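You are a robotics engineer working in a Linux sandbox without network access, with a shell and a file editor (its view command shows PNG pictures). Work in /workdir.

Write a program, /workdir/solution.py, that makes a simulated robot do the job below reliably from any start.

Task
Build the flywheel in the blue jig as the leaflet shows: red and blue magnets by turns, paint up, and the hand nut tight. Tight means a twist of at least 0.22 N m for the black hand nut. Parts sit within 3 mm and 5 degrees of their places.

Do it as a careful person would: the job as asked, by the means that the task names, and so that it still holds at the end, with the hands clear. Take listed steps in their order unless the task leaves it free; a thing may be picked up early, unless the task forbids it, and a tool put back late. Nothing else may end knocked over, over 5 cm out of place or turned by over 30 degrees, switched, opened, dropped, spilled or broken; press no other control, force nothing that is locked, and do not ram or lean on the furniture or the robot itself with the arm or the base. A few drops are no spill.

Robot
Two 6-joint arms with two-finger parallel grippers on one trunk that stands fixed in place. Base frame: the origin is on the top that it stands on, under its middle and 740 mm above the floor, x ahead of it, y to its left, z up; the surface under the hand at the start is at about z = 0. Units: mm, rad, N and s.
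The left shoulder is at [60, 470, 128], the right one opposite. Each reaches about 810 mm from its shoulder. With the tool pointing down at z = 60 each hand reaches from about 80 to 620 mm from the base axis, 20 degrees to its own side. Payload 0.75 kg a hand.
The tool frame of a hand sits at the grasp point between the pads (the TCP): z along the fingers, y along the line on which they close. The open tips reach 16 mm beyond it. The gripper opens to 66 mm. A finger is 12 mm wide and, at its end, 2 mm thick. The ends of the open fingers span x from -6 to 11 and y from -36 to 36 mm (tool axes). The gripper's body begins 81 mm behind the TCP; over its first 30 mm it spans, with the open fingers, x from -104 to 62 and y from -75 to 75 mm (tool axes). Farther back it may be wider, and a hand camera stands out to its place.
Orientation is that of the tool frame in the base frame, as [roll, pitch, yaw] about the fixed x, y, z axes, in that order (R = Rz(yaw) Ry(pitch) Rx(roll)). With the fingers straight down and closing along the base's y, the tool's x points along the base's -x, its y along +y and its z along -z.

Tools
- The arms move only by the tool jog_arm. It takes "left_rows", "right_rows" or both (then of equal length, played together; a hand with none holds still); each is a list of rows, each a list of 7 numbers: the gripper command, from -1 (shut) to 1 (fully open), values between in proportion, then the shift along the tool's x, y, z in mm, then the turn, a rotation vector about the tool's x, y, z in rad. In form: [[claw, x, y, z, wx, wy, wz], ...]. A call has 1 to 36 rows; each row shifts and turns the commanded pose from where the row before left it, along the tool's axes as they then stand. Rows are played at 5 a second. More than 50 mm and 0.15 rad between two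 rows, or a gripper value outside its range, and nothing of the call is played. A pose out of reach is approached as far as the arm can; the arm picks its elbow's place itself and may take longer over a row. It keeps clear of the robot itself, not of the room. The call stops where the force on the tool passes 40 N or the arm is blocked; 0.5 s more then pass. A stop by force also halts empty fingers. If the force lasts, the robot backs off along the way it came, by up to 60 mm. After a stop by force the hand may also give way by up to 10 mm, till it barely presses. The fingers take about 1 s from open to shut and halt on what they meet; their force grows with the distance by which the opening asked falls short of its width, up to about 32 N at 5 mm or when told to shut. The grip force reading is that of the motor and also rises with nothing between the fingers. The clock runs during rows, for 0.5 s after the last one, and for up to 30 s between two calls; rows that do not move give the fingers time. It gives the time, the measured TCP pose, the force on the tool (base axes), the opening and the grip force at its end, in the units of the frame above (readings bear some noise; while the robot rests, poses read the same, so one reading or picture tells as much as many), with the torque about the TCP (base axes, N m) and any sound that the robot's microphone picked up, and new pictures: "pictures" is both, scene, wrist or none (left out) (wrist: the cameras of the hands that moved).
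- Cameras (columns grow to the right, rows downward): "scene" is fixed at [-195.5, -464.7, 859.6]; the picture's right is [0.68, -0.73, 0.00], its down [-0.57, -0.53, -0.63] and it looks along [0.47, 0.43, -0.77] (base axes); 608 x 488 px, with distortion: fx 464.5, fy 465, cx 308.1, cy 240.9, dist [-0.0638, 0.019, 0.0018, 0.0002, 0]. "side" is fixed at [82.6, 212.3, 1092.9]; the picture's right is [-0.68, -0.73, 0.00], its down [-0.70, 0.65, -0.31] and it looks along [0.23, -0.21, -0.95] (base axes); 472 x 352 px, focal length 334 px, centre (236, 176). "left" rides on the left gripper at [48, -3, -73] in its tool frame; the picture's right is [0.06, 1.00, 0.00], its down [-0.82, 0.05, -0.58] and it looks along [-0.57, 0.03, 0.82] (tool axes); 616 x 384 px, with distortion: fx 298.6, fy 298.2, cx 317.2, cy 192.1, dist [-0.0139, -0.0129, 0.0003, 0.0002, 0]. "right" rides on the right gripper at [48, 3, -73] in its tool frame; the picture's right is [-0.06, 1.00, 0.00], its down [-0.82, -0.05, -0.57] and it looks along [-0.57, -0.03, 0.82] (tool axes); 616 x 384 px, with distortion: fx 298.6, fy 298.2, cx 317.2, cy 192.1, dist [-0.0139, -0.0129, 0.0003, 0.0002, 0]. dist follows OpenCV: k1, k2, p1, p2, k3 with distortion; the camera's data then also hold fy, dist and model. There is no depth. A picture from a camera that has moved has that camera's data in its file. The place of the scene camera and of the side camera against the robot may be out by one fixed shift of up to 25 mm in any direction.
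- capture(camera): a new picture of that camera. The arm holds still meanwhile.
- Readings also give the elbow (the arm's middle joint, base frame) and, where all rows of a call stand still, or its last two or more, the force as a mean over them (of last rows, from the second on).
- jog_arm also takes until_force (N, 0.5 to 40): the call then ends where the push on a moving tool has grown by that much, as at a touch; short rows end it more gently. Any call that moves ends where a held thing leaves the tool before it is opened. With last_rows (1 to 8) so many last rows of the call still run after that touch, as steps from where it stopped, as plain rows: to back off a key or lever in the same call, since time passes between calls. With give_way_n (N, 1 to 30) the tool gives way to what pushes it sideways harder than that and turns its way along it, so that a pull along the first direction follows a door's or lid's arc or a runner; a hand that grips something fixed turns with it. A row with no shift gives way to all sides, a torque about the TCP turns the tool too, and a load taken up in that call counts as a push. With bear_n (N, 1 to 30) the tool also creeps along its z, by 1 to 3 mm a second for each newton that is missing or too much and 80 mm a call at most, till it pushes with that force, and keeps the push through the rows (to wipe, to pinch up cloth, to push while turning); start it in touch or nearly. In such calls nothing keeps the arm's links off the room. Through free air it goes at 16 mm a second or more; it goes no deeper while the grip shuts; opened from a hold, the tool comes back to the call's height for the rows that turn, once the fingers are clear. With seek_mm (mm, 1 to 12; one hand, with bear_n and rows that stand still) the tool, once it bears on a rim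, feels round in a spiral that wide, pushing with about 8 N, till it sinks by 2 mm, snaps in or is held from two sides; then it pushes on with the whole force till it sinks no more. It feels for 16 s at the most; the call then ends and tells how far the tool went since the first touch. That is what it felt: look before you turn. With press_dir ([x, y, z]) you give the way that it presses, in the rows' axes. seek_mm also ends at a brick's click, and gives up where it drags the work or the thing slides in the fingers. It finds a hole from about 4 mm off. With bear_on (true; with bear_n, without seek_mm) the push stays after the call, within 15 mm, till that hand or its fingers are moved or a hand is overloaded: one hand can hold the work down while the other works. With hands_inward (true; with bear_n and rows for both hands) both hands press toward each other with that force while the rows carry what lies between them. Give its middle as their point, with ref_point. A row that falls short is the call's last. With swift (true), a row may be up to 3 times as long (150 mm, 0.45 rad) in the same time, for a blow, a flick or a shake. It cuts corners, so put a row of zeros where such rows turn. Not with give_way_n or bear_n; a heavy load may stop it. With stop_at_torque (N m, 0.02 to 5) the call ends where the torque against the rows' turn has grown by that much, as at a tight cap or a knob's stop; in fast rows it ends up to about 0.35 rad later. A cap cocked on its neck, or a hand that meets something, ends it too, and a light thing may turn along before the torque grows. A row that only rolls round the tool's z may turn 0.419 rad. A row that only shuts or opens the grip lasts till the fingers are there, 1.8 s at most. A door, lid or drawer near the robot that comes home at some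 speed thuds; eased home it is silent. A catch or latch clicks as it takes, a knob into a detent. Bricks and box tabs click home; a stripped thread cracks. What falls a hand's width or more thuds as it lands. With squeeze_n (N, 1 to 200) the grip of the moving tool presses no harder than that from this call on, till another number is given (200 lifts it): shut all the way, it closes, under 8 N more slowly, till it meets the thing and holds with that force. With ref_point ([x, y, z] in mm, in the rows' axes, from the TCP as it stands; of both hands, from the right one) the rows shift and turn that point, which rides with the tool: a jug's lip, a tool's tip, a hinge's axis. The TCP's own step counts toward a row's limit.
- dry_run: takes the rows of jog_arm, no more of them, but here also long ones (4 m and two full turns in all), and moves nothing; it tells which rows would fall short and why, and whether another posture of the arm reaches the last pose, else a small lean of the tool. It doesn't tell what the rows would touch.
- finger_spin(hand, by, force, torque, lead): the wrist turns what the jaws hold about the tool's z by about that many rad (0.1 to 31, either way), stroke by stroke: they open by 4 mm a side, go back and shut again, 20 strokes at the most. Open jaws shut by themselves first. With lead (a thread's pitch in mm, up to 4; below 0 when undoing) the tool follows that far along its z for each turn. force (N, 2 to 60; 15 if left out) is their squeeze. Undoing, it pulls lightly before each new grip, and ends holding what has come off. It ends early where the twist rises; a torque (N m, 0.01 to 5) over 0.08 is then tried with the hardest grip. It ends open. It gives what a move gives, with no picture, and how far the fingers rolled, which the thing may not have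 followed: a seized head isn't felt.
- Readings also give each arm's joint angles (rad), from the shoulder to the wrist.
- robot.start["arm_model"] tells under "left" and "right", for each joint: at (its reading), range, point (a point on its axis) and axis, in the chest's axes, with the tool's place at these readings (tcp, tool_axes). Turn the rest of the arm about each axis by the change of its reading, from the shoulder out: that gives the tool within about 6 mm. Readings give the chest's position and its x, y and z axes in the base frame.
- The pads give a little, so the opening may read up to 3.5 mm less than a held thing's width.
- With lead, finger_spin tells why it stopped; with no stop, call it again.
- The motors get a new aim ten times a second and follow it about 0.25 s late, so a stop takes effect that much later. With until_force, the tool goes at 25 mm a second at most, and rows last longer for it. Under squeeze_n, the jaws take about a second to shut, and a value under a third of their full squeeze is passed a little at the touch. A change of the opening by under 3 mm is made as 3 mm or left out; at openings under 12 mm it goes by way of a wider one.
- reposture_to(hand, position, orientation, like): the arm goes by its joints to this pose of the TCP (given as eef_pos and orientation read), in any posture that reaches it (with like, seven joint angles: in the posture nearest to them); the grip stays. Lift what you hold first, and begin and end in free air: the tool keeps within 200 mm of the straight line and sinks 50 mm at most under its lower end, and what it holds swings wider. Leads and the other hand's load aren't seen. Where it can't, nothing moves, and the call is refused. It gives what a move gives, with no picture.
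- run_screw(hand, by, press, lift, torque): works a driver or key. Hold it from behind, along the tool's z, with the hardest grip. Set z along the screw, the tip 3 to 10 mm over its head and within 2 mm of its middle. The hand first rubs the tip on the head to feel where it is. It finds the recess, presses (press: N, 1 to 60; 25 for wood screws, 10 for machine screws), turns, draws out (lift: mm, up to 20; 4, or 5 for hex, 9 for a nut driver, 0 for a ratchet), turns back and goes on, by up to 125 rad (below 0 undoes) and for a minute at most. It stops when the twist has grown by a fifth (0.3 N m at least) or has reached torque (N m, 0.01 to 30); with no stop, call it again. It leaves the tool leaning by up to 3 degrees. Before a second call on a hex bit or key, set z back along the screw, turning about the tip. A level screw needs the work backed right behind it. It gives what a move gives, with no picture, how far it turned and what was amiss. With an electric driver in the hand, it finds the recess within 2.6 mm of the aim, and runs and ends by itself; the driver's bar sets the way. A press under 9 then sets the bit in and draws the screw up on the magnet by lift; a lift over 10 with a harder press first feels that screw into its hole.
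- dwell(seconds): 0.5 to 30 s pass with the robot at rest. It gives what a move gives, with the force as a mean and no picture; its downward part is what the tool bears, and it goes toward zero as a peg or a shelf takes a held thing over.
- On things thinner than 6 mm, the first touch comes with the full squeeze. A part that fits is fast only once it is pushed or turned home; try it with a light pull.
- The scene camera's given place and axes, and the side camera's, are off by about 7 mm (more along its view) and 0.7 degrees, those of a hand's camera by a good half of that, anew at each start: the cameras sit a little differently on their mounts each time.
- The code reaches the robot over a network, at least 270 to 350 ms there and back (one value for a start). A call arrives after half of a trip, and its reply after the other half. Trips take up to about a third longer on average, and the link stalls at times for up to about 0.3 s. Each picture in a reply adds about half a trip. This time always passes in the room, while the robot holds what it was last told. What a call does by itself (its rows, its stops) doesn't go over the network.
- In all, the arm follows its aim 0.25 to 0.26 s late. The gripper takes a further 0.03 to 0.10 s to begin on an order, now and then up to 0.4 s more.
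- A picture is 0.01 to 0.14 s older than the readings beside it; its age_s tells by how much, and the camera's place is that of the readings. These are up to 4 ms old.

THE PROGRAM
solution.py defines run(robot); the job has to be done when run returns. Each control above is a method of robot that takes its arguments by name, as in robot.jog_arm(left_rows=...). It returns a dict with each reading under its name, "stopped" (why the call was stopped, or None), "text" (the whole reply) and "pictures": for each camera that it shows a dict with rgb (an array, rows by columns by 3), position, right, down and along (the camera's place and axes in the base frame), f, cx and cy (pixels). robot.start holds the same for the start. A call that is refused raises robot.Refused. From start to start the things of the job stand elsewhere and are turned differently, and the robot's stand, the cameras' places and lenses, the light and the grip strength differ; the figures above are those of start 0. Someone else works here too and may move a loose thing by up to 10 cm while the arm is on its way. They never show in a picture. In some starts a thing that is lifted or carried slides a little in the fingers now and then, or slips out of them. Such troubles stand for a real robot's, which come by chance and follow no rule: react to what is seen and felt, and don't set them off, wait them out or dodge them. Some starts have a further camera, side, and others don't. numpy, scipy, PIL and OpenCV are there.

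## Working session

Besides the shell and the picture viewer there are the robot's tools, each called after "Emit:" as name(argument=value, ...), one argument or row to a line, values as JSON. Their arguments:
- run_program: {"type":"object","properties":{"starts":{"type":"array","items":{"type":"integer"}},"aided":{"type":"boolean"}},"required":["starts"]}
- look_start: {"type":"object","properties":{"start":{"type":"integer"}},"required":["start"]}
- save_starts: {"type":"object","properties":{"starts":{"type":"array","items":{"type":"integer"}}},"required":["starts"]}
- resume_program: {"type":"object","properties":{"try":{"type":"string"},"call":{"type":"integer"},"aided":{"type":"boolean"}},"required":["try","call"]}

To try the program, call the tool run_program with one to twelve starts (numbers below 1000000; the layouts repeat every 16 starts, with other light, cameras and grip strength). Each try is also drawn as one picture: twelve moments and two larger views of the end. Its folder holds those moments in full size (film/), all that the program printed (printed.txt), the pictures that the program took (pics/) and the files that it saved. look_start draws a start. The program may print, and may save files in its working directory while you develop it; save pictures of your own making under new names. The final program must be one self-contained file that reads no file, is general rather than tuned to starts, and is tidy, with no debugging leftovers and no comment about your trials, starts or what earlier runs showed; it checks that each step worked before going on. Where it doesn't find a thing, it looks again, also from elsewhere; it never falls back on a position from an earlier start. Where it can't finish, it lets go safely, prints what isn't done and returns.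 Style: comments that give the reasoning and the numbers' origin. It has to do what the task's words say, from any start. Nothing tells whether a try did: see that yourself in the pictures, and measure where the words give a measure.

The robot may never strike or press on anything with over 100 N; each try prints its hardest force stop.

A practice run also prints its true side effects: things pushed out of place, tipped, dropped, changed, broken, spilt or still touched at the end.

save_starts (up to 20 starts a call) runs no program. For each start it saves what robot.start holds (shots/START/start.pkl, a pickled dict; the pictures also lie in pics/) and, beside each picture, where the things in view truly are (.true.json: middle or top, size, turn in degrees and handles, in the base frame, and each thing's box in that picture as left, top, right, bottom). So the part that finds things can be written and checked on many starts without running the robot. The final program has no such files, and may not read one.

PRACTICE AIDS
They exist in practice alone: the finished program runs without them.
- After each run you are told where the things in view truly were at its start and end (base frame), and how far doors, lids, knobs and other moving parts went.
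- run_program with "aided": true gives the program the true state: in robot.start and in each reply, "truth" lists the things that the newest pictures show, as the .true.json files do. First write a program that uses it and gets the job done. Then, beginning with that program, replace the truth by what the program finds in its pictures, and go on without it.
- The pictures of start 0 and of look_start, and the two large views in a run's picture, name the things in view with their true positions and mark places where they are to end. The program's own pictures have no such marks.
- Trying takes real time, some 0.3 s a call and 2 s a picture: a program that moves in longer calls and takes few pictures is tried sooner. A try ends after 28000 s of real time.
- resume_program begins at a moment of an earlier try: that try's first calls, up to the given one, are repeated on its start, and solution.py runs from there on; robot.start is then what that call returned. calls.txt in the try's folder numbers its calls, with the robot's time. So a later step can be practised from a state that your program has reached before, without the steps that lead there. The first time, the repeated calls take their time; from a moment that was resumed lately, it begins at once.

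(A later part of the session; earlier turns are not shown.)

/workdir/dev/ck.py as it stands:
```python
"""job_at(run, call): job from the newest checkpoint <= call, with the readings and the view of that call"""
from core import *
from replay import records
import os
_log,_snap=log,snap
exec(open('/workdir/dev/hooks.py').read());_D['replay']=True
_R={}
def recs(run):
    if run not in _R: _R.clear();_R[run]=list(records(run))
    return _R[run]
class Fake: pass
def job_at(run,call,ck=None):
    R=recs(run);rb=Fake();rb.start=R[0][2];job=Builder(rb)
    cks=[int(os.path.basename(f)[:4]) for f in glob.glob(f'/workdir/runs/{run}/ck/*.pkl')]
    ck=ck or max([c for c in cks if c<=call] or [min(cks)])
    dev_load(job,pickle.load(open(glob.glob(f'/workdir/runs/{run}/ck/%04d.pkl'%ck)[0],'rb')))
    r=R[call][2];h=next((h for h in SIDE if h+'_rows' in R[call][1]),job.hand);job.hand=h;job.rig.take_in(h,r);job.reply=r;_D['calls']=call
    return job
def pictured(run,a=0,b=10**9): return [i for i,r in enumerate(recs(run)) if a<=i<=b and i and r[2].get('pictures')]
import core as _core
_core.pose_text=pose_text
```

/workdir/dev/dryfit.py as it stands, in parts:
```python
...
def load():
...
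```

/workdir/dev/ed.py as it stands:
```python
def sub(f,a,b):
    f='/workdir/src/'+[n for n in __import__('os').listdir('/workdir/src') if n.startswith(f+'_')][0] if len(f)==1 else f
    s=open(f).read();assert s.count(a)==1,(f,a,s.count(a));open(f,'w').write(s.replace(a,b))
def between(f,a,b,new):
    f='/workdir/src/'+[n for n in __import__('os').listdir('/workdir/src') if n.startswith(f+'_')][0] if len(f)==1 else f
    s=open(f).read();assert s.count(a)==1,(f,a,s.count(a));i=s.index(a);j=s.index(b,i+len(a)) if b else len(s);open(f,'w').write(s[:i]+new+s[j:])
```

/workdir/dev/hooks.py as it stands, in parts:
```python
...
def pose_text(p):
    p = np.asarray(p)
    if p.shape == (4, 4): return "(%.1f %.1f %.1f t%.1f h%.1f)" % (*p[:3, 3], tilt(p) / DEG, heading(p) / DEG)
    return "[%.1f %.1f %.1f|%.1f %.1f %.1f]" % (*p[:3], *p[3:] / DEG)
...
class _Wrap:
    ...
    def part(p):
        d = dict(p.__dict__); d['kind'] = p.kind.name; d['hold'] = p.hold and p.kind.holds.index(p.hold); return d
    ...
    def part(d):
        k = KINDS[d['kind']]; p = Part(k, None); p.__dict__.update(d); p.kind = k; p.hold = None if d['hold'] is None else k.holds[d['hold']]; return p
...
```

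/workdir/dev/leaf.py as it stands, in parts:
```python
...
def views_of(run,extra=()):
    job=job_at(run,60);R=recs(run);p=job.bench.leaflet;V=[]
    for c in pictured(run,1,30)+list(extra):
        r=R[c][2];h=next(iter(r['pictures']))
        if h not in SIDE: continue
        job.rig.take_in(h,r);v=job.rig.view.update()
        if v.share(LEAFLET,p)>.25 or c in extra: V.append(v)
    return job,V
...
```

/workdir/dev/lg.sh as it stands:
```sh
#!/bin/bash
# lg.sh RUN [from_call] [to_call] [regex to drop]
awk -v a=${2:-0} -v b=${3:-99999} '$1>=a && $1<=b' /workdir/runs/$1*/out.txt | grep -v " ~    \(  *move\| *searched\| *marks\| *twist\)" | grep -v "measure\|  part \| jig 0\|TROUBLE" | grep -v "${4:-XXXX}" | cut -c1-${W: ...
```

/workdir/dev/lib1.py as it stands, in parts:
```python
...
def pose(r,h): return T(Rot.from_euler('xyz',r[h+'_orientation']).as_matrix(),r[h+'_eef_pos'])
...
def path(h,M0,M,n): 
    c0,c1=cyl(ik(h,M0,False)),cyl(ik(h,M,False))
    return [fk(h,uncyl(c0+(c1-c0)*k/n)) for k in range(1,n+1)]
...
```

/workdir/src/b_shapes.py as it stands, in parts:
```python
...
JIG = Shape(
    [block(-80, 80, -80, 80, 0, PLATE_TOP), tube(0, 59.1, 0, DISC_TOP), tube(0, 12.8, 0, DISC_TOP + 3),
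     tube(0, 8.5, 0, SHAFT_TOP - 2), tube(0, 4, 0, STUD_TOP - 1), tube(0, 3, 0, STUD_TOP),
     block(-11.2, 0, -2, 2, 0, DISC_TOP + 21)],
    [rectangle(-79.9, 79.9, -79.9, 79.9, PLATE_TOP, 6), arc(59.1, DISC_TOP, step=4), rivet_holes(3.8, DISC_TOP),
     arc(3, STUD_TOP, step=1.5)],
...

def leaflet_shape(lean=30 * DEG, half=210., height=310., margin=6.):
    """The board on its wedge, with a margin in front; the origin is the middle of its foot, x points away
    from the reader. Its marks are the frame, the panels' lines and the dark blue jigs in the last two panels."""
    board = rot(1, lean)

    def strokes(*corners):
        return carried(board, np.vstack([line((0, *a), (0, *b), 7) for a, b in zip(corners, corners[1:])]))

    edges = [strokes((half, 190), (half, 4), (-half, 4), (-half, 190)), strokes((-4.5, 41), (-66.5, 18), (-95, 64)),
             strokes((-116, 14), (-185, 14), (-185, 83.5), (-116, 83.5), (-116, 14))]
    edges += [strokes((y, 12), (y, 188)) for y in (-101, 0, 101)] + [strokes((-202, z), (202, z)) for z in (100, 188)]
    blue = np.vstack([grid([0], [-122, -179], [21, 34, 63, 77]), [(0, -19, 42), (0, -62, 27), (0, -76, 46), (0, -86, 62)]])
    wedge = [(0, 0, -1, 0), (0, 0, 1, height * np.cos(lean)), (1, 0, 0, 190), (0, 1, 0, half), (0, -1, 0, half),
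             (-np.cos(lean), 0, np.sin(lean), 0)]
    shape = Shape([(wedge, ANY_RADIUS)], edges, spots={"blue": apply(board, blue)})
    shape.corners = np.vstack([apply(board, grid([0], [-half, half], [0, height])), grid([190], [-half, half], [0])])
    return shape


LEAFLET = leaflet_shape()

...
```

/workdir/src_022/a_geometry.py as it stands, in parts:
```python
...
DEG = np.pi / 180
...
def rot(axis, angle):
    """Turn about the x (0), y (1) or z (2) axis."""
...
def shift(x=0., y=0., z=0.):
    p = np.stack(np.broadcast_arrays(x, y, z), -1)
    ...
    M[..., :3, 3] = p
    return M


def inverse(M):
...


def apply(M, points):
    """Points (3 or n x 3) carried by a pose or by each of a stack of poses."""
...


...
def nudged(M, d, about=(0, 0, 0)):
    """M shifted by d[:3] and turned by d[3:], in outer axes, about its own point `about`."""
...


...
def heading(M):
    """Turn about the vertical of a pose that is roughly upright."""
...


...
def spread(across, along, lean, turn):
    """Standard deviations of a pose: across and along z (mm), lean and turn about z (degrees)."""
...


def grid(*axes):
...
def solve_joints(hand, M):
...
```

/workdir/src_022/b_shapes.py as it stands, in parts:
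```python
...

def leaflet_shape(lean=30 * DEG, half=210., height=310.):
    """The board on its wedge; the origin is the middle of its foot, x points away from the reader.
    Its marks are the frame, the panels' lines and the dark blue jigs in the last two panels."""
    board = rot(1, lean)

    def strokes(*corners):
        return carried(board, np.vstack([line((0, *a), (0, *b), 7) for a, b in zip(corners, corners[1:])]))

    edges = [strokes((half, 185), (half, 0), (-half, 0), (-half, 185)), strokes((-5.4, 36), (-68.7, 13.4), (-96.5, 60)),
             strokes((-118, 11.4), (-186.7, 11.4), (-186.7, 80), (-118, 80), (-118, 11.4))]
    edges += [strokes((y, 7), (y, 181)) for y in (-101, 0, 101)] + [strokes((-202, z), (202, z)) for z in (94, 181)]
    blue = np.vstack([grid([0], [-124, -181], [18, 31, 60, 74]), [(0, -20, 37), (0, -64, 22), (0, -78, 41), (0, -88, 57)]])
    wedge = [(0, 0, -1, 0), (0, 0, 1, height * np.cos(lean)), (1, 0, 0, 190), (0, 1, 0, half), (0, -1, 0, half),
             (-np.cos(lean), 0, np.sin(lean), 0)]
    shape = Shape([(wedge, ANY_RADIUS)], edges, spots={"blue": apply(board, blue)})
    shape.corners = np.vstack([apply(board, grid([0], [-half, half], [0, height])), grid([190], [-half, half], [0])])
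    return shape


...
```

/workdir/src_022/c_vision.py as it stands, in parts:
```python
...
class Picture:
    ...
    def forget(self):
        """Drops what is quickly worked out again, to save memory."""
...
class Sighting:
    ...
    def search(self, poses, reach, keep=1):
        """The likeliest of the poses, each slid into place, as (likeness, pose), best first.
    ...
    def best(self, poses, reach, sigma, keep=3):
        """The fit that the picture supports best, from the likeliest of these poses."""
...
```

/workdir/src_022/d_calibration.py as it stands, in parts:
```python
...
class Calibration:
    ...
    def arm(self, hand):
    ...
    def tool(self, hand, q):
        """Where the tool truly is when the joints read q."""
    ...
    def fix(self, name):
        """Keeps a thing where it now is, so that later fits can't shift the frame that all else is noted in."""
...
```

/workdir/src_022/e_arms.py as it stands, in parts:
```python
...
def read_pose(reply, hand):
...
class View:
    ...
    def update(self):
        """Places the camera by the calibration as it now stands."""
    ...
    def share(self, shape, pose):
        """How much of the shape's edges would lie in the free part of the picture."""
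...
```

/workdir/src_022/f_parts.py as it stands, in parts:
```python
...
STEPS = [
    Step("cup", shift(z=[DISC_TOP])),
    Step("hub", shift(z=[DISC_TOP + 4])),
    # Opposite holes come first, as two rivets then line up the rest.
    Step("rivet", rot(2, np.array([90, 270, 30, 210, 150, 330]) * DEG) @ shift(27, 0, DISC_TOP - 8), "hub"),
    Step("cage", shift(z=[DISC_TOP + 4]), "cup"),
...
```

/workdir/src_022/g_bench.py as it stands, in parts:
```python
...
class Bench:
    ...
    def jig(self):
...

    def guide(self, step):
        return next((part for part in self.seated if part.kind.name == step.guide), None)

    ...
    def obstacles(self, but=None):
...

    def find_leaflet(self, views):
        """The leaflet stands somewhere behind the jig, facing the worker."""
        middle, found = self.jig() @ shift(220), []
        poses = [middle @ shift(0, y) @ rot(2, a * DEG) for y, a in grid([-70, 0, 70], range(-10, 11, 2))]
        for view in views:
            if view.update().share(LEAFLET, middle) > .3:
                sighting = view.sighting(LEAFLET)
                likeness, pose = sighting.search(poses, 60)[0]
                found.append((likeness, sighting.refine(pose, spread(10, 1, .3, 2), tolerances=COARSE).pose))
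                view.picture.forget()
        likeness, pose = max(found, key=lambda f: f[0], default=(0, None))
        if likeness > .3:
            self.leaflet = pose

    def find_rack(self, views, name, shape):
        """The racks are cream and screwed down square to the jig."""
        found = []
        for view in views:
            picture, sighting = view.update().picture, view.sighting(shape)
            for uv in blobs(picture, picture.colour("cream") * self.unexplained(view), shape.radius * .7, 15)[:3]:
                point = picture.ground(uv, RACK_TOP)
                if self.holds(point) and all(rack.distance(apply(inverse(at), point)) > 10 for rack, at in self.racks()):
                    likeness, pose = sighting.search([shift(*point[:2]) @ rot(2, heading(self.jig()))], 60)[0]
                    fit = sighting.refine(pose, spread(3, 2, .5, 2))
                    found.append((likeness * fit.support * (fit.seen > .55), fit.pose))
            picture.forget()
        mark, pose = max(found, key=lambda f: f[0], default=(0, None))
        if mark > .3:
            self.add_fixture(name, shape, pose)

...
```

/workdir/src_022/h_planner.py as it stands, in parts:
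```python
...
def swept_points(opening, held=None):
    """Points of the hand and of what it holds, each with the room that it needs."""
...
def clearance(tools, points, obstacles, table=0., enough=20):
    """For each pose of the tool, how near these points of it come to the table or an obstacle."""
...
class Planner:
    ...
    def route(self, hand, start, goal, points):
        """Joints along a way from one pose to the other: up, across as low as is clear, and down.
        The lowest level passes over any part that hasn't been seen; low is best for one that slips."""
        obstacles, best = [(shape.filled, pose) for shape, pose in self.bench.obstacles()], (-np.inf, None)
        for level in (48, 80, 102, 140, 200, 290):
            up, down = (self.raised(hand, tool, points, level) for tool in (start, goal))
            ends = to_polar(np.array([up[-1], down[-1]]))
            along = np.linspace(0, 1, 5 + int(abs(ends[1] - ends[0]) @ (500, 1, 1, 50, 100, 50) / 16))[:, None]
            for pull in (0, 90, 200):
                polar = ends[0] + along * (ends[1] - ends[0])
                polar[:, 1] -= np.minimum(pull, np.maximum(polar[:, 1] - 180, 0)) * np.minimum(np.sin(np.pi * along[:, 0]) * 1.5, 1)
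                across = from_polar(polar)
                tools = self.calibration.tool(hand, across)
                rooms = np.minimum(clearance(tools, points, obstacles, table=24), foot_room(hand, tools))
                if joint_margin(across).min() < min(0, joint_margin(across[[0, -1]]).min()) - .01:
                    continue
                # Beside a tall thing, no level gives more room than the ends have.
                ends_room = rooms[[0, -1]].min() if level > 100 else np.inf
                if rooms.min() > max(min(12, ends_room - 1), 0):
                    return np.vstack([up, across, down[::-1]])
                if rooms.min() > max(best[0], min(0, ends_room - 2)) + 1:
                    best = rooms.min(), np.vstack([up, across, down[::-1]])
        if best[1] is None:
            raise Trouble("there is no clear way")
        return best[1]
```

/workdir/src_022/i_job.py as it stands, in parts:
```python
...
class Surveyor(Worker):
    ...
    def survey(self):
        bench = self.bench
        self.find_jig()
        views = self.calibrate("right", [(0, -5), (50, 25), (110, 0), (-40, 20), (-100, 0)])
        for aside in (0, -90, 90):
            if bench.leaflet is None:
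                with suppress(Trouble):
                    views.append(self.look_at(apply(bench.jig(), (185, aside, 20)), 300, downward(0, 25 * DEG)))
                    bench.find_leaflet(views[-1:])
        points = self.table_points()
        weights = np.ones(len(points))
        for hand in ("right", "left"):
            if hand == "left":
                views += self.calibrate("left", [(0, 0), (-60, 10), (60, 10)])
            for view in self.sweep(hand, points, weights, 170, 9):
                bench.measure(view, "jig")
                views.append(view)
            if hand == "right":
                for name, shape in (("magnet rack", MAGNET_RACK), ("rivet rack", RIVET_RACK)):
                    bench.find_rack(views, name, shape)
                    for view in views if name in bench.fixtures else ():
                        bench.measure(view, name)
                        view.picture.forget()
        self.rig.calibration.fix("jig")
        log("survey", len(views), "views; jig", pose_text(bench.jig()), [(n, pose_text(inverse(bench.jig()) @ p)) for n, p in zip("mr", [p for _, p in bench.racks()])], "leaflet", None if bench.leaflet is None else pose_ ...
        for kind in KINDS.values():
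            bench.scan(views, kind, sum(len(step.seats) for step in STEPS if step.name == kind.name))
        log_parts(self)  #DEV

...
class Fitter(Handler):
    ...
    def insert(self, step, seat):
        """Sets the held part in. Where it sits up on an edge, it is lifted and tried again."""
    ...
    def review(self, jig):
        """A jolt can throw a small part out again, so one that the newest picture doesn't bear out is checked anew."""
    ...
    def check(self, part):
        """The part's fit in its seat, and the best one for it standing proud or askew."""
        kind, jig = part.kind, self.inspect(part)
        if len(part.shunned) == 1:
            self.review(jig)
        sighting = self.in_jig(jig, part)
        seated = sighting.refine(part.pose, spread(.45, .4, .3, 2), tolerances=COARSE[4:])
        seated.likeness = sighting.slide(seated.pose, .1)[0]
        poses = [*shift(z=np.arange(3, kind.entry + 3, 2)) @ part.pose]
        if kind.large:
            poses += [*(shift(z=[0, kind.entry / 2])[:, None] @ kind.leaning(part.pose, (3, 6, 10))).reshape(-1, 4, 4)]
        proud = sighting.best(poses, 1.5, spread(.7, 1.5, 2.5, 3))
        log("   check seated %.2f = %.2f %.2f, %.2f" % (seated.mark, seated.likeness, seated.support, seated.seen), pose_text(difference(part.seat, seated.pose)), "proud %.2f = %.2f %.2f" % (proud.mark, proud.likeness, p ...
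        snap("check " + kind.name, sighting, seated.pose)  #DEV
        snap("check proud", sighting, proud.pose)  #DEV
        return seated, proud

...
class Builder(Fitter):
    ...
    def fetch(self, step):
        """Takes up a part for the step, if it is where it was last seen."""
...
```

```bash
cd /workdir/dev; export OMP_NUM_THREADS=1; python3 - <<'E'
from ed import *
sub('b','height=310., margin=6.):','height=310.):')
sub('b','''"""The board on its wedge, with a margin in front; the origin is the middle of its foot, x points away
    from the reader. Its marks are the frame, the panels' lines and the dark blue jigs in the last two panels."""''','''"""The board on its wedge; the origin is the middle of its foot, x points away from the reader.
    Its marks are the frame, the panels' lines and the dark blue jigs in the last two panels."""''')
between('g','    def find_leaflet','    def find_rack','''    def find_leaflet(self, views):
        """The leaflet stands somewhere behind the jig, facing the worker. Its distance is told by its size,
        not by the table's height. That is good to about 4 mm, so it is taken to stand that much nearer."""
        middle, fits = self.jig() @ shift(210), []
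        poses = [middle @ shift(0, y) @ rot(2, a * DEG) for y, a in grid([-70, 0, 70], range(-10, 11, 2))]
        for view in views:
            if view.update().share(LEAFLET, middle) > .3:
                sighting = view.sighting(LEAFLET)
                rough = sighting.search(poses, 60)[0][1]
                near = [rough @ shift(z=z) @ rot(2, a * DEG) for z, a in grid([-16, -8, 0, 8, 16], [-2, 0, 2])]
                fits.append(sighting.best(near, 35, spread(20, 10, 1, 3), keep=2))
                view.picture.forget()
        fit = max(fits, key=lambda f: f.mark, default=None)
        if fit and fit.mark > .2:
            x, y, z = fit.pose[:3, 3]
            self.leaflet = shift(x - z * np.tan(LEAFLET_LEAN) - 4, y) @ rot(2, heading(fit.pose))

''')
sub('b','def leaflet_shape(lean=30 * DEG, half','def leaflet_shape(lean, half')
sub('b','LEAFLET = leaflet_shape()','LEAFLET_LEAN = 30 * DEG\nLEAFLET = leaflet_shape(LEAFLET_LEAN)')
sub('i','''        self.rig.calibration.fix("jig")
''','''        self.rig.calibration.fix("jig")
        bench.find_leaflet(views)
''')
E
cat > t.py <<'E'
from ck import *
import leaf
for run in sorted((os.path.basename(r) for r in glob.glob('/workdir/runs/0[12][82]_*') if '012' not in r),key=lambda r:int(r.split('start')[1])%16)[::2]:
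    job,V=leaf.views_of(run);b=job.bench;out=[];t=time.time()
    for vs in (V,[v for v in V if v.hand=='right'][1:2]):
        b.leaflet=None;b.find_leaflet(vs);out.append(b.leaflet is not None and pose_text(inverse(b.jig())@b.leaflet))
    print(run[:3],int(run.split('start')[1])%16,out,'%.1fs'%(time.time()-t),flush=True)
E
python3 t.py; cd ..; for x in 115:117 116:146 126:140; do grep "^${x#*:} .*trouble" runs/022_start${x%:*}/out.txt | cut -c1-140; done;  W=125 dev/lg.sh 022_start116 139 147 'overlap\|feel\|fit \|guide' | head -20; W=125 dev/lg.sh 022_start126 130 141 'overlap\|feel\|fit \|guide' | head -30
```

```text
018 0 ['(213.9 -0.2 0.0 t0.0 h0.3)', '(214.7 -1.6 0.0 t0.0 h0.5)'] 2.3s
018 1 ['(201.5 -61.0 0.0 t0.0 h1.0)', '(197.9 -60.1 0.0 t0.0 h1.6)'] 1.7s
022 2 ['(223.3 -7.9 0.0 t0.0 h0.6)', '(213.6 -5.0 0.0 t0.0 h2.0)'] 2.2s
018 3 ['(216.8 56.0 0.0 t0.0 h0.4)', '(216.3 55.7 0.0 t0.0 h0.5)'] 1.6s
018 4 ['(204.2 -15.9 0.0 t0.0 h-4.3)', '(204.2 -15.9 0.0 t0.0 h-4.3)'] 1.6s
018 5 ['(200.8 -13.7 0.0 t0.0 h0.5)', '(200.8 -13.7 0.0 t0.0 h0.5)'] 1.6s
022 6 ['(187.9 -21.9 0.0 t0.0 h6.2)', '(184.1 -23.0 0.0 t0.0 h6.2)'] 1.2s
022 7 ['(219.6 7.5 0.0 t0.0 h2.2)', '(219.3 8.2 0.0 t0.0 h1.3)'] 1.6s
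018 8 ['(216.1 -2.2 0.0 t0.0 h0.2)', '(215.4 1.3 0.0 t0.0 h-0.3)'] 1.3s
022 13 ['(225.3 2.8 0.0 t0.0 h0.0)', '(223.4 2.6 0.0 t0.0 h-0.0)'] 1.6s
022 14 ['(191.0 -30.1 0.0 t0.0 h-2.4)', '(202.9 -26.4 0.0 t0.0 h-4.5)'] 2.2s
022 15 ['(197.4 4.6 0.0 t0.0 h-3.1)', '(199.2 3.7 0.0 t0.0 h-2.5)'] 1.9s
117 421 trouble: the arm stopped: stopped in row 23 (right hand): the force on the tool passed its limit at 40 N (the readings are from afte
146 535 trouble: the arm stopped: stopped in row 24 (right hand): the force on the tool passed its limit at 40 N (the readings are from afte
140 494 trouble: the arm stopped: stopped in row 5 (right hand): the force on the tool passed its limit at 45 N (the readings are from after
139 518 ~       truth steel rivet [296.0, -2.0, 69.0] yaw -24.0 tilt 1
139 518    over [-0.7 0.8 35.6|0.9 0.3 0.6]
140 520 ~       truth steel rivet [297.0, -2.0, 58.0] yaw -25.0 tilt 0
140 520    over [0.3 1.1 24.3|0.4 0.0 -0.0]
141 522 ~       truth steel rivet [297.0, -2.0, 47.0] yaw -25.0 tilt 0
141 522    depth 14.0 [0.4 -0.8 13.9|-0.7 0.4 -0.1]
141 522    room 4.7
142 524 ~       truth steel rivet [297.0, -3.0, 41.0] yaw -24.0 tilt 2
142 524    sink to 6.5
142 524    depth 7.6 [-0.1 0.6 7.4|1.5 0.1 -0.3]
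143 525 ~       truth steel rivet [297.0, -4.0, 40.0] yaw -24.0 tilt 2
144 527 ~       truth steel rivet [320.0, -18.0, 33.0] yaw -63.0 tilt 0
144 527 ~       truth steel rivet [343.0, 23.0, 33.0] yaw -110.0 tilt 0
144 527 ~       truth steel rivet [297.0, -4.0, 33.0] yaw -18.0 tilt 0
130 465 ~       truth steel rivet [229.0, -417.0, 37.0] yaw 55.0 tilt 2
130 465    deliver ('cost 0.4', '(-23.4 -13.5 22.0 t0.0 h-165.0)')
131 473 ~       truth steel rivet [316.0, -122.0, 91.0] yaw -141.0 tilt 1
132 477 ~       truth steel rivet [296.0, -52.0, 68.0] yaw -111.0 tilt 0
132 477    over [-0.7 1.7 35.9|0.3 0.1 0.4]
133 479 ~       truth steel rivet [296.0, -53.0, 56.0] yaw -112.0 tilt 1
133 479    over [0.1 0.6 23.2|-0.2 -0.3 0.1]
134 481 ~       truth steel rivet [296.0, -53.0, 45.0] yaw -112.0 tilt 1
134 481    depth 12.7 [0.6 0.0 12.6|0.1 -1.1 -0.0]
134 481    room 4.5
135 483 ~       truth flywheel hub [320.0, -41.0, 46.0] yaw -91.0 tilt 0
135 483 ~       truth steel rivet [320.0, -13.0, 33.0] yaw 98.0 tilt 0
135 483 ~       truth steel rivet [297.0, -54.0, 39.0] yaw -110.0 tilt 0
135 483    sink to 6.5
135 483    depth 6.4 [0.1 0.1 6.3|0.2 -0.9 -0.2]
137 485 ~       truth steel rivet [297.0, -54.0, 33.0] yaw -102.0 tilt 0
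139 491    check seated 0.62 = 0.82 0.76, 1.00 [-0.1 -0.3 -0.3|0.1 0.0 -1.7] proud 0.61 = 0.82 0.74 [1.1 -0.3 1.2|0.9 0.3 -1.
139 491 PART rivet 0.58 (392.6 -153.1 -0.0 t0.0 h0.0) ('right', 0.1)
141 495 PART rivet 0.58 (392.6 -153.1 -0.0 t0.0 h0.0) ('right', 0.1)
```

```bash
cd /workdir/dev; export OMP_NUM_THREADS=1; cat > t.py <<'E'
from ck import *
for run in ('022_start115','022_start116','022_start118','022_start126'):
    R=recs(run)
    for c,(n,kw,r) in enumerate(R):
        if c and r.get('stopped') and 'force' in r['stopped']:
            job=job_at(run,c);h=job.hand;T=job.tool();b=job.bench
            print(run,c,h,r['stopped'][:30],'rows',len(kw[h+'_rows']),'force',r[h+'_contact_force'],'moment',r[h+'_moment'],'\n  tool',pose_text(inverse(b.jig())@T),'q',job.arm.q,'before',solve_joints(h,read_pose(R[c-1][2],h)),'w',job.arm.opening)
            pts=swept_points(job.arm.opening)
            print('  near',sorted([(round(float(clearance(T[None],pts*(1,1,1,0),[o],-99,200)[0]),0),i,int(o[0].radius)) for i,o in enumerate(b.obstacles())])[:3],'text',r['text'][:0])
            print('  rows',np.array(kw[h+'_rows'])[max(0,int(r['stopped'].split()[3])-4):int(r['stopped'].split()[3])+1,1:].round(2).tolist())
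            print('  next force',R[c+1][2][h+'_contact_force'],'elbow',r[h+'_elbow'])
E
python3 t.py
```

```text
022_start115 117 right stopped in row 23 (right hand) rows 24 force [3.6, 5.8, 8.0] moment [-0.19, 0.15, 0.08] 
  tool (-5.0 -35.6 103.4 t159.2 h-174.7) q [ 1.1   0.52  1.28  0.34  1.47 -1.89] before [ 1.29  0.47  1.29  0.02  1.38 -2.42] w 64.4Traceback (most recent call last):
  File "/workdir/dev/t.py", line 9, in <module>
    print('  near',sorted([(round(float(clearance(T[None],pts*(1,1,1,0),[o],-99,200)[0]),0),i,int(o[0].radius)) for i,o in enumerate(b.obstacles())])[:3],'text',r['text'][:0])
                                                                                              ~~~^^^^^^^^^^^^^
OverflowError: cannot convert float infinity to integer
```

```bash
cd /workdir/dev; export OMP_NUM_THREADS=1; sed -i 's/int(o\[0\].radius)/round(min(o[0].radius,999))/' t.py; python3 t.py 2>&1 | cut -c1-330; python3 - <<E
from ck import *
R=recs('022_start115');print(R[117][2]['text'][:700])
E
```

```text
022_start115 117 right stopped in row 23 (right hand) rows 24 force [3.6, 5.8, 8.0] moment [-0.19, 0.15, 0.08] 
  tool (-5.0 -35.6 103.4 t159.2 h-174.7) q [ 1.1   0.52  1.28  0.34  1.47 -1.89] before [ 1.29  0.47  1.29  0.02  1.38 -2.42] w 64.4
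  near [(0.0, 23, 117), (24.0, 24, 58), (27.0, 25, 38)] text 
  rows [[2.24, -8.92, -0.17, 0.0, -0.0, 0.0], [1.47, -5.6, 0.0, 0.0, -0.0, 0.0], [0.61, -2.26, 0.03, 0.0, -0.0, 0.0], [0.33, -1.21, 0.02, 0.0, -0.0, 0.0], [0.0, 0.0, 0.0, 0.0, 0.0, 0.0]]
  next force [-0.7, 0.9, -6.7] elbow [149.9, -291.9, 360.0]
022_start115 145 right stopped in row 5 (right hand): rows 24 force [-0.4, -5.4, -7.0] moment [0.41, 0.0, 0.27] 
  tool (-25.4 24.9 101.2 t176.1 h98.5) q [1.31 0.57 1.16 0.01 1.33 0.13] before [1.31 0.71 0.92 0.   1.48 0.23] w 65.8
  near [(0.0, 22, 117), (23.0, 23, 58), (27.0, 24, 38)] text 
  rows [[8.12, -1.31, -1.31, -0.0, 0.0, 0.0], [16.87, -2.91, -1.78, -0.0, 0.01, 0.01], [27.2, -5.17, -0.77, -0.0, 0.01, 0.01], [32.23, -6.85, 1.7, -0.0, 0.01, 0.01], [38.0, -8.38, -0.22, -0.0, 0.02, 0.02]]
  next force [2.9, 11.3, -1.4] elbow [114.0, -265.0, 349.0]
022_start116 146 right stopped in row 24 (right hand) rows 27 force [7.3, 7.6, 8.3] moment [-0.07, 0.13, 0.09] 
  tool (-4.4 -37.5 100.6 t159.1 h-177.3) q [ 0.93  0.75  0.88  0.28  1.73 -1.98] before [ 1.1   0.63  1.01 -0.02  1.54 -2.56] w 64.2
  near [(1.0, 23, 117), (21.0, 24, 58), (24.0, 25, 38)] text 
  rows [[3.78, -8.98, -1.45, -0.0, -0.0, -0.0], [2.91, -6.36, -0.79, -0.0, -0.0, -0.0], [2.07, -4.23, -0.38, -0.0, -0.0, -0.0], [1.27, -2.46, -0.16, -0.0, -0.0, -0.0], [0.41, -0.78, -0.04, -0.0, -0.0, -0.0]]
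  next force [1.3, 2.0, -5.1] elbow [208.9, -271.1, 306.0]
022_start118 263 right stopped in row 5 (right hand): rows 22 force [-3.9, 0.3, -3.8] moment [0.02, -0.15, -0.09] 
  tool (-23.3 -20.0 96.5 t151.6 h122.9) q [ 0.53  0.11  1.97  0.58  1.22 -2.04] before [ 0.52  0.2   1.85  0.58  1.31 -2.03] w 66.0
  near [(-1.0, 16, 117), (14.0, 17, 58), (19.0, 25, 53)] text 
  rows [[-2.79, 14.28, 2.19, -0.0, 0.01, 0.0], [-4.56, 28.45, 5.4, -0.01, 0.01, 0.0], [-7.15, 41.04, 6.83, -0.01, 0.01, -0.01], [-7.91, 42.61, 7.0, -0.01, 0.01, -0.02], [-7.39, 33.0, 5.2, -0.02, 0.0, -0.02]]
  next force [2.5, -0.9, -3.7] elbow [138.9, -423.9, 420.0]
022_start126 140 right stopped in row 5 (right hand): rows 33 force [-7.2, -5.4, -4.0] moment [0.19, -0.08, -0.16] 
  tool (-12.6 -27.1 95.7 t161.6 h149.1) q [ 0.87  0.48  1.35  0.36  1.4  -2.03] before [ 0.87  0.6   1.17  0.36  1.54 -2.11] w 66.0
  near [(-0.0, 23, 117), (14.0, 24, 58), (22.0, 25, 38)] text 
  rows [[-3.19, 8.54, 0.2, 0.0, 0.0, 0.03], [-5.33, 17.96, 2.59, 0.0, 0.01, 0.06], [-6.76, 28.91, 4.47, 0.0, 0.01, 0.09], [-5.22, 34.85, 5.14, 0.0, 0.02, 0.1], [-2.7, 39.76, 4.71, 0.0, 0.02, 0.11]]
  next force [-0.1, 1.0, -6.8] elbow [184.1, -322.9, 365.9]
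time_s: 421.2
left_eef_pos: [307.0, 471.1, 200.6]
left_orientation: [3.128, 0.049, 3.117]
left_contact_force: [0.2, 0.6, 0.2]
left_moment: [0.0, 0.0, -0.02]
left_grip_width: 66.1
left_gripper_force: 0.1
left_joint angles: [0.007, -0.398, 0.0, 2.061, -0.012, 1.431, -0.017]
left_elbow: [-1.1, 470.1, 427.9]
right_eef_pos: [213.3, -21.1, 104.4]
right_orientation: [3.117, 0.354, -0.208]
right_contact_force: [3.6, 5.8, 8.0]
right_moment: [-0.19, 0.15, 0.08]
right_grip_width: 64.4
right_gripper_force: 0.0
right_joint angles: [1.103, 0.517, 0.0, 1.283, 0.335, 1.468, -1.892]
right_elbow: [149.9, -291.9, 360.0]
right joints allow a turn about the tool's z of: [4.887, -1.047]
chest position: [-0.1, 0.1
```

```bash
cd /workdir; grep -n -A16 "def filled" src/b_shapes.py; sed -n '/^def hand_points/,/^$/p' src/b_shapes.py;  sed -n '/^def finger_hulls/,/^$/p' src/b_shapes.py; sed -n '/^JIG = /,/^$/p' src/b_shapes.py; cd dev; cat > t.py <<'E'
from ck import *
run,c='022_start126',140
job=job_at(run,c-1);h=job.hand;b=job.bench;R=recs(run);T=job.tool();pts=swept_points(66)
rows=np.array(R[c][1][h+'_rows'])[:,1:];P=[T]
for r in rows[:10]: P.append(P[-1]@nudged(np.eye(4),r))
P=np.array(P)
for p in P: print(pose_text(inverse(b.jig())@p),clearance(p[None],pts,[(JIG,b.jig())],-99),clearance(p[None],pts,[(JIG.filled,b.jig())],-99))
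E
python3 t.py
```

```text
75:    def filled(self):
76-        """The same without its bores."""
77-        shape = copy(self)
78-        shape.rings = np.c_[self.rings[:, :2], np.full(len(self.rings), -1e4), self.rings[:, 3]]
79-        return shape
80-
81-    def marked(self, edges):
82-        """The same with these edges alone."""
83-        shape = copy(self)
84-        shape.edges, shape.barrels, shape.spots = edges, (), {}
85-        return shape
86-
87-    def outline(self, eye):
88-        edges = [self.edges]
89-        for r, z0, z1 in self.barrels:
90-            half = np.arccos(min(r / (norm(eye[:2]) + 1e-9), 1))
91-            if half > .3:
def hand_points(opening):
    """Points all over the hand, for collisions. The body is a cross of the fingers' rail and
    the cameras' brackets, which spans what the robot's description says."""
    backs = [0, 2.5, 5, 8, 12, 16, 21, 27, 34, 42, 52, 66]
    blades = finger_point(opening, *grid([-1, 1], [0, .33, .67, 1], [0, 1], backs).T)
    roots = grid([-40, -18, 5, 27.5], np.outer([-1, 1], opening / 2 + np.array([6, 24, 42])).ravel(), [-36, -58])
    rail, brackets = grid([-24, 0, 24], range(-75, 76, 25), [-81, -115]), grid([-104, -78, -50, 45, 62], [-30, 0, 30], [-81, -115])
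    housings = np.vstack([grid([-135, -80], [-25, 25], [-112, -150]), grid([35, 66], [-22, 22], [-62])])
    wrist = grid([-45, 0, 45], [-45, 0, 45], [-160, -200, -240])
    return np.vstack([blades, roots, rail, brackets, housings, wrist])
def finger_hulls(opening):
    """Corners of convex bodies round what the camera sees of the fingers: a blade and a root each."""
    for side in (-1, 1):
        yield finger_point(opening, side, *grid([0, 1], [0, 1], [0, 66]).T)
        yield np.vstack([grid([-30, 27.5], side * (opening / 2 + np.array([8, 60])), [-55, -36]),
                         [finger_point(opening, side, near, 1, 28) for near in (0, 1)]])

JIG = Shape(
    [block(-80, 80, -80, 80, 0, PLATE_TOP), tube(0, 59.1, 0, DISC_TOP), tube(0, 12.8, 0, DISC_TOP + 3),
     tube(0, 8.5, 0, SHAFT_TOP - 2), tube(0, 4, 0, STUD_TOP - 1), tube(0, 3, 0, STUD_TOP),
     block(-11.2, 0, -2, 2, 0, DISC_TOP + 21)],
    [rectangle(-79.9, 79.9, -79.9, 79.9, PLATE_TOP, 6), arc(59.1, DISC_TOP, step=4), rivet_holes(3.8, DISC_TOP),
     arc(3, STUD_TOP, step=1.5)],
    [(4, SHAFT_TOP + 3, STUD_TOP - 2)],
    spots={"blue": np.vstack([rectangle(-72, 72, -72, 72, PLATE_TOP, 24), repeated(arc(78, PLATE_TOP, span=(.6, 1), step=10), 4)])})
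JIG.corners = np.vstack([JIG.corners, grid([-80, 80], [-80, 80], [0]), (0, 0, STUD_TOP)])
JIG.screws = grid([-71, 71], [-71, 71], [PLATE_TOP + 1])

(-1.8 -14.8 96.1 t160.0 h165.0) [14.13] [14.13]
(-2.0 -15.6 106.6 t161.0 h158.1) [13.63] [13.63]
(-7.1 -23.1 107.3 t161.2 h159.6) [5.62] [5.62]
(-17.8 -38.6 106.4 t161.8 h162.5) [3.96] [3.96]
(-34.9 -63.3 104.4 t162.6 h167.3) [22.72] [22.72]
(-55.2 -92.4 102.1 t163.6 h173.2) [51.02] [51.02]
(-78.4 -125.1 100.6 t164.7 h-179.6) [54.4] [54.4]
(-102.0 -157.7 99.3 t165.8 h-172.0) [178.53] [178.53]
(-113.9 -175.5 98.6 t166.5 h-166.7) [177.55] [177.55]
(-119.3 -183.9 98.2 t166.9 h-163.8) [176.97] [176.97]
(-118.7 -186.3 98.0 t167.3 h-161.0) [176.76] [176.76]
```

```bash
cd /workdir; grep -E "^(13[7-9]|14[01]) .*move" runs/022_start126/out.txt | cut -c1-200; cd dev; cat > t.py <<'E'
from ck import *
run,c='022_start126',140
job=job_at(run,c-1);h=job.hand;b=job.bench;R=recs(run);T=job.tool();pts=swept_points(66)
print(np.array(R[c][1][h+'_rows'])[:3,1:]);print([R[k][0] for k in range(137,142)])
for k in (138,139,140): print(k,pose_text(read_pose(R[k][2],h)))
rows=np.array(R[c][1][h+'_rows'])[:,1:];P=[read_pose(R[c-1][2],h)]
for r in rows[:6]: P.append(P[-1]@nudged(np.eye(4),r))
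for p in P: q=solve_joints(h,p);t=job.rig.calibration.tool(h,q);print(pose_text(inverse(b.jig())@t),clearance(t[None],pts,[(JIG,b.jig())],-99),apply(t,pts[:,:3])[:,2].min())
E
python3 t.py
```

```text
138 488 ~     move 7 miss [-0.3 -2.3 -0.8|-0.4 -0.0 0.0] dq [-0.4 -3.2  7.9 -3.7  0.6 -0.4] way [ 0. -1. -1. -1.  1.  1.] w 15.5
139 491 ~     move 15 miss [-0.3 -0.5 0.9|0.0 -0.1 0.1] dq [ 0.1 -3.5  2.8 -0.4 -0.1 -1.3] way [-1.  1. -1.  1.  1.  1.] w 66.0
141 495 ~     move 4 miss [-0.0 -0.6 -2.8|-0.4 0.4 1.0] dq [ -0.6  11.1  -8.   -1.1  12.1 -14. ] way [ 0. -1. -1. -1.  1.  1.] w 66.0
[[-3.54  0.76 -9.9   0.02  0.02 -0.01]
 [-3.19  8.54  0.2   0.    0.    0.03]
 [-5.33 17.96  2.59  0.    0.01  0.06]]
['jog_arm', 'jog_arm', 'jog_arm', 'jog_arm', 'jog_arm']
138 (292.1 -61.4 115.7 t176.2 h111.1)
139 (318.1 -56.3 101.4 t157.7 h157.1)
140 (307.3 -68.4 100.7 t159.2 h143.4)
(-1.8 -14.8 96.1 t160.0 h165.0) [14.13] 79.25398788784074
(-1.5 -15.9 106.7 t160.9 h157.7) [13.39] 89.1697763884999
(-6.2 -23.8 107.3 t161.2 h159.1) [5.6] 90.06269834409505
(-16.1 -40.1 106.1 t161.7 h161.9) [4.8] 89.25757050730091
(-31.9 -65.7 103.8 t162.5 h166.4) [24.17] 86.20707993196407
(-50.7 -96.0 101.2 t163.4 h171.9) [52.78] 82.7817677065326
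(-72.0 -130.0 99.3 t164.5 h178.4) [54.95] 80.13965970994869
```

```bash
cd /workdir/dev; cat > t.py <<'E'
from ck import *
import core
run,c='022_start126',140
job=job_at(run,c-1);h=job.hand;b=job.bench;R=recs(run);T=job.tool();pts=swept_points(66)
job.travel_=job.travel
def follow(hand,path,*a,**k):
    tools=job.rig.calibration.tool(hand,path)
    for t in tools[:12]: print(pose_text(inverse(b.jig())@t),clearance(t[None],pts,[(JIG,b.jig())],-99),clearance(t[None],pts,[(s.filled,p) for s,p in b.obstacles()],24),apply(t,pts[:,:3])[:,2].min().round())
    print(len(path));raise SystemExit
job.rig.follow=follow
for p in b.seated: p.checked=True
job.fetch(STEPS[2])
E
python3 t.py; grep -n -A8 "    def distance" ../src/b_shapes.py;  grep -n "self.bound\|self.radius" ../src/b_shapes.py
```

```text
(-1.8 -14.8 96.1 t160.0 h165.0) [14.13] [14.13] 79.0
(-1.8 -14.8 96.3 t160.0 h165.0) [14.13] [14.13] 79.0
(-1.8 -14.8 96.5 t160.0 h165.0) [14.13] [14.13] 80.0
(-1.8 -14.8 96.7 t160.0 h165.0) [14.13] [14.13] 80.0
(-1.8 -14.8 96.9 t160.0 h165.0) [14.13] [14.13] 80.0
(-1.8 -14.8 96.9 t160.0 h165.0) [14.13] [14.13] 80.0
(-26.7 -55.2 96.1 t161.4 h171.3) [12.34] [12.34] 78.0
(-51.4 -95.0 95.4 t162.7 h177.9) [46.33] [46.33] 76.0
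(-75.4 -132.9 94.8 t164.0 h-175.7) [55.44] [51.08] 75.0
(-98.0 -167.8 94.4 t165.1 h-169.6) [173.21] [50.21] 74.0
(-110.6 -189.9 94.1 t166.1 h-163.9) [172.63] [49.63] 74.0
(-107.8 -194.0 93.8 t167.1 h-158.5) [172.21] [49.21] 73.0
31
98:    def distance(self, points):
99-        """Lower bound on the distance to the shape; negative inside it."""
100-        flat = points.reshape(-1, 3)
101-        best = np.full(len(flat), np.inf)
102-        for planes, (x, y, r0, r1) in zip(self.planes, self.rings):
103-            d = (planes[:, :3] @ flat.T - planes[:, 3:]).max(0)
104-            r = np.hypot(flat[:, 0] - x, flat[:, 1] - y)
105-            best = np.minimum(best, np.maximum(d, np.maximum(r - r1, r0 - r)))
106-        return best.reshape(points.shape[:-1])
61:        self.radius = norm(points - self.middle).max() if len(self.edges) else np.inf
66:        return max(self.radius, norm(self.corners - self.middle).max())
71:        points = grid(*(np.arange(low + .7, high, self.radius / 9) for low, high in zip(self.corners.min(0), self.corners.max(0))))
```

```bash
cd /workdir/dev; python3 - <<'E'
from ed import *
sub('h','''            along = np.linspace(0, 1, 5 + int(abs(ends[1] - ends[0]) @ (500, 1, 1, 50, 100, 50) / 16))[:, None]
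            for pull in (0, 90, 200):
''','''            for pull in (0, 90, 200):
                # The steps are short enough that no finger can skip over the stud.
                along = np.linspace(0, 1, 5 + int((abs(ends[1] - ends[0]) @ (500, 1, 1, 50, 100, 50) + 4.7 * pull) / 14))[:, None]
''')
sub('i',"        if len(part.shunned) == 1:\n            self.review(jig)","        if len(part.shunned) == 1 and not self.bench.has(\"liner\"):  # which covers the magnets\n            self.review(jig)")
sub('g',"    def guide(self, step):","""    def has(self, name):
        return any(part.kind.name == name for part in self.seated)

    def guide(self, step):""")
E
cd ..; W=115 dev/lg.sh 022_start119 293 304 'overlap\|feel\|fit \|guide' | head -24;  W=150 dev/lg.sh 022_start119 455 480 'overlap\|feel\|fit \|guide' | head -40; python3 - <<E
import sys;sys.path.insert(0,'dev')
import pickle
f=open('runs/022_start119/replies.pkl','rb')
for i in range(476):
    n,k,r=pickle.load(f)
    if i in (461,474): print([l for l in r['text'].splitlines() if 'reach' in l or 'short' in l], r['right_joint angles'])
E
```

```text
295 986    marks [0.42 0.23 0.15 0.27]
295 986 trouble: the blue magnet can't be reached
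296 988 PART blue magnet 0.20 (378.6 -147.5 7.0 t89.9 h93.6) None
298 997    marks [0.47 0.46 0.48 0.31]
298 997 trouble: the blue magnet can't be reached
299 999 PART blue magnet 0.20 (379.2 -147.0 8.1 t89.5 h87.9) None
301 1007    marks [0.46 0.43 0.25 0.29]
301 1007    plan cost 9.9 lean 17 opening 37.7 goal (102.6 -59.0 5.4 t90.0 h120.0)
303 1018    at [-0.94 -0.6  -0.96]
304 1019    at [-0.83 -0.53 -0.99]
455 1426 ~       truth blue magnet [302.0, 24.0, 48.0] yaw -48.0 tilt 0
460 1432    turned 2.18 twist 0.51
461 1434 trouble: the arm fell short
463 1439    nut 0.36 [-1.0 0.4 -1.0|-0.4 -0.5 14.6]
465 1448    stroke 0 [1.6 -1.8 2.4|-0.7 -0.4 0.3] nut -1.0
466 1449    grip 31.1 of 34.5
473 1458    turned 0.10 twist 0.57
474 1459 trouble: the arm fell short
476 1465    check seated 0.38 = 0.57 0.66, 1.00 [-0.8 -0.5 -0.6|0.2 -0.3 8.7] proud 0.37 = 0.56 0.67 [-0.7 -0.9 0.1|0.1 -1.5 8.5]
478 1471 END cpu 116
["left hand out of reach, approached as far as the arm can: row 1 (row 1: the arm can't take that pose from this posture; short by 0.0 mm and 0.052 rad)"] [0.024, -0.403, 0.0, 2.07, -0.035, 1.48, 0.023]
["left hand out of reach, approached as far as the arm can: row 1 (row 1: the arm can't take that pose from this posture; short by 0.0 mm and 0.052 rad)"] [0.024, -0.403, 0.0, 2.07, -0.035, 1.48, 0.023]
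```

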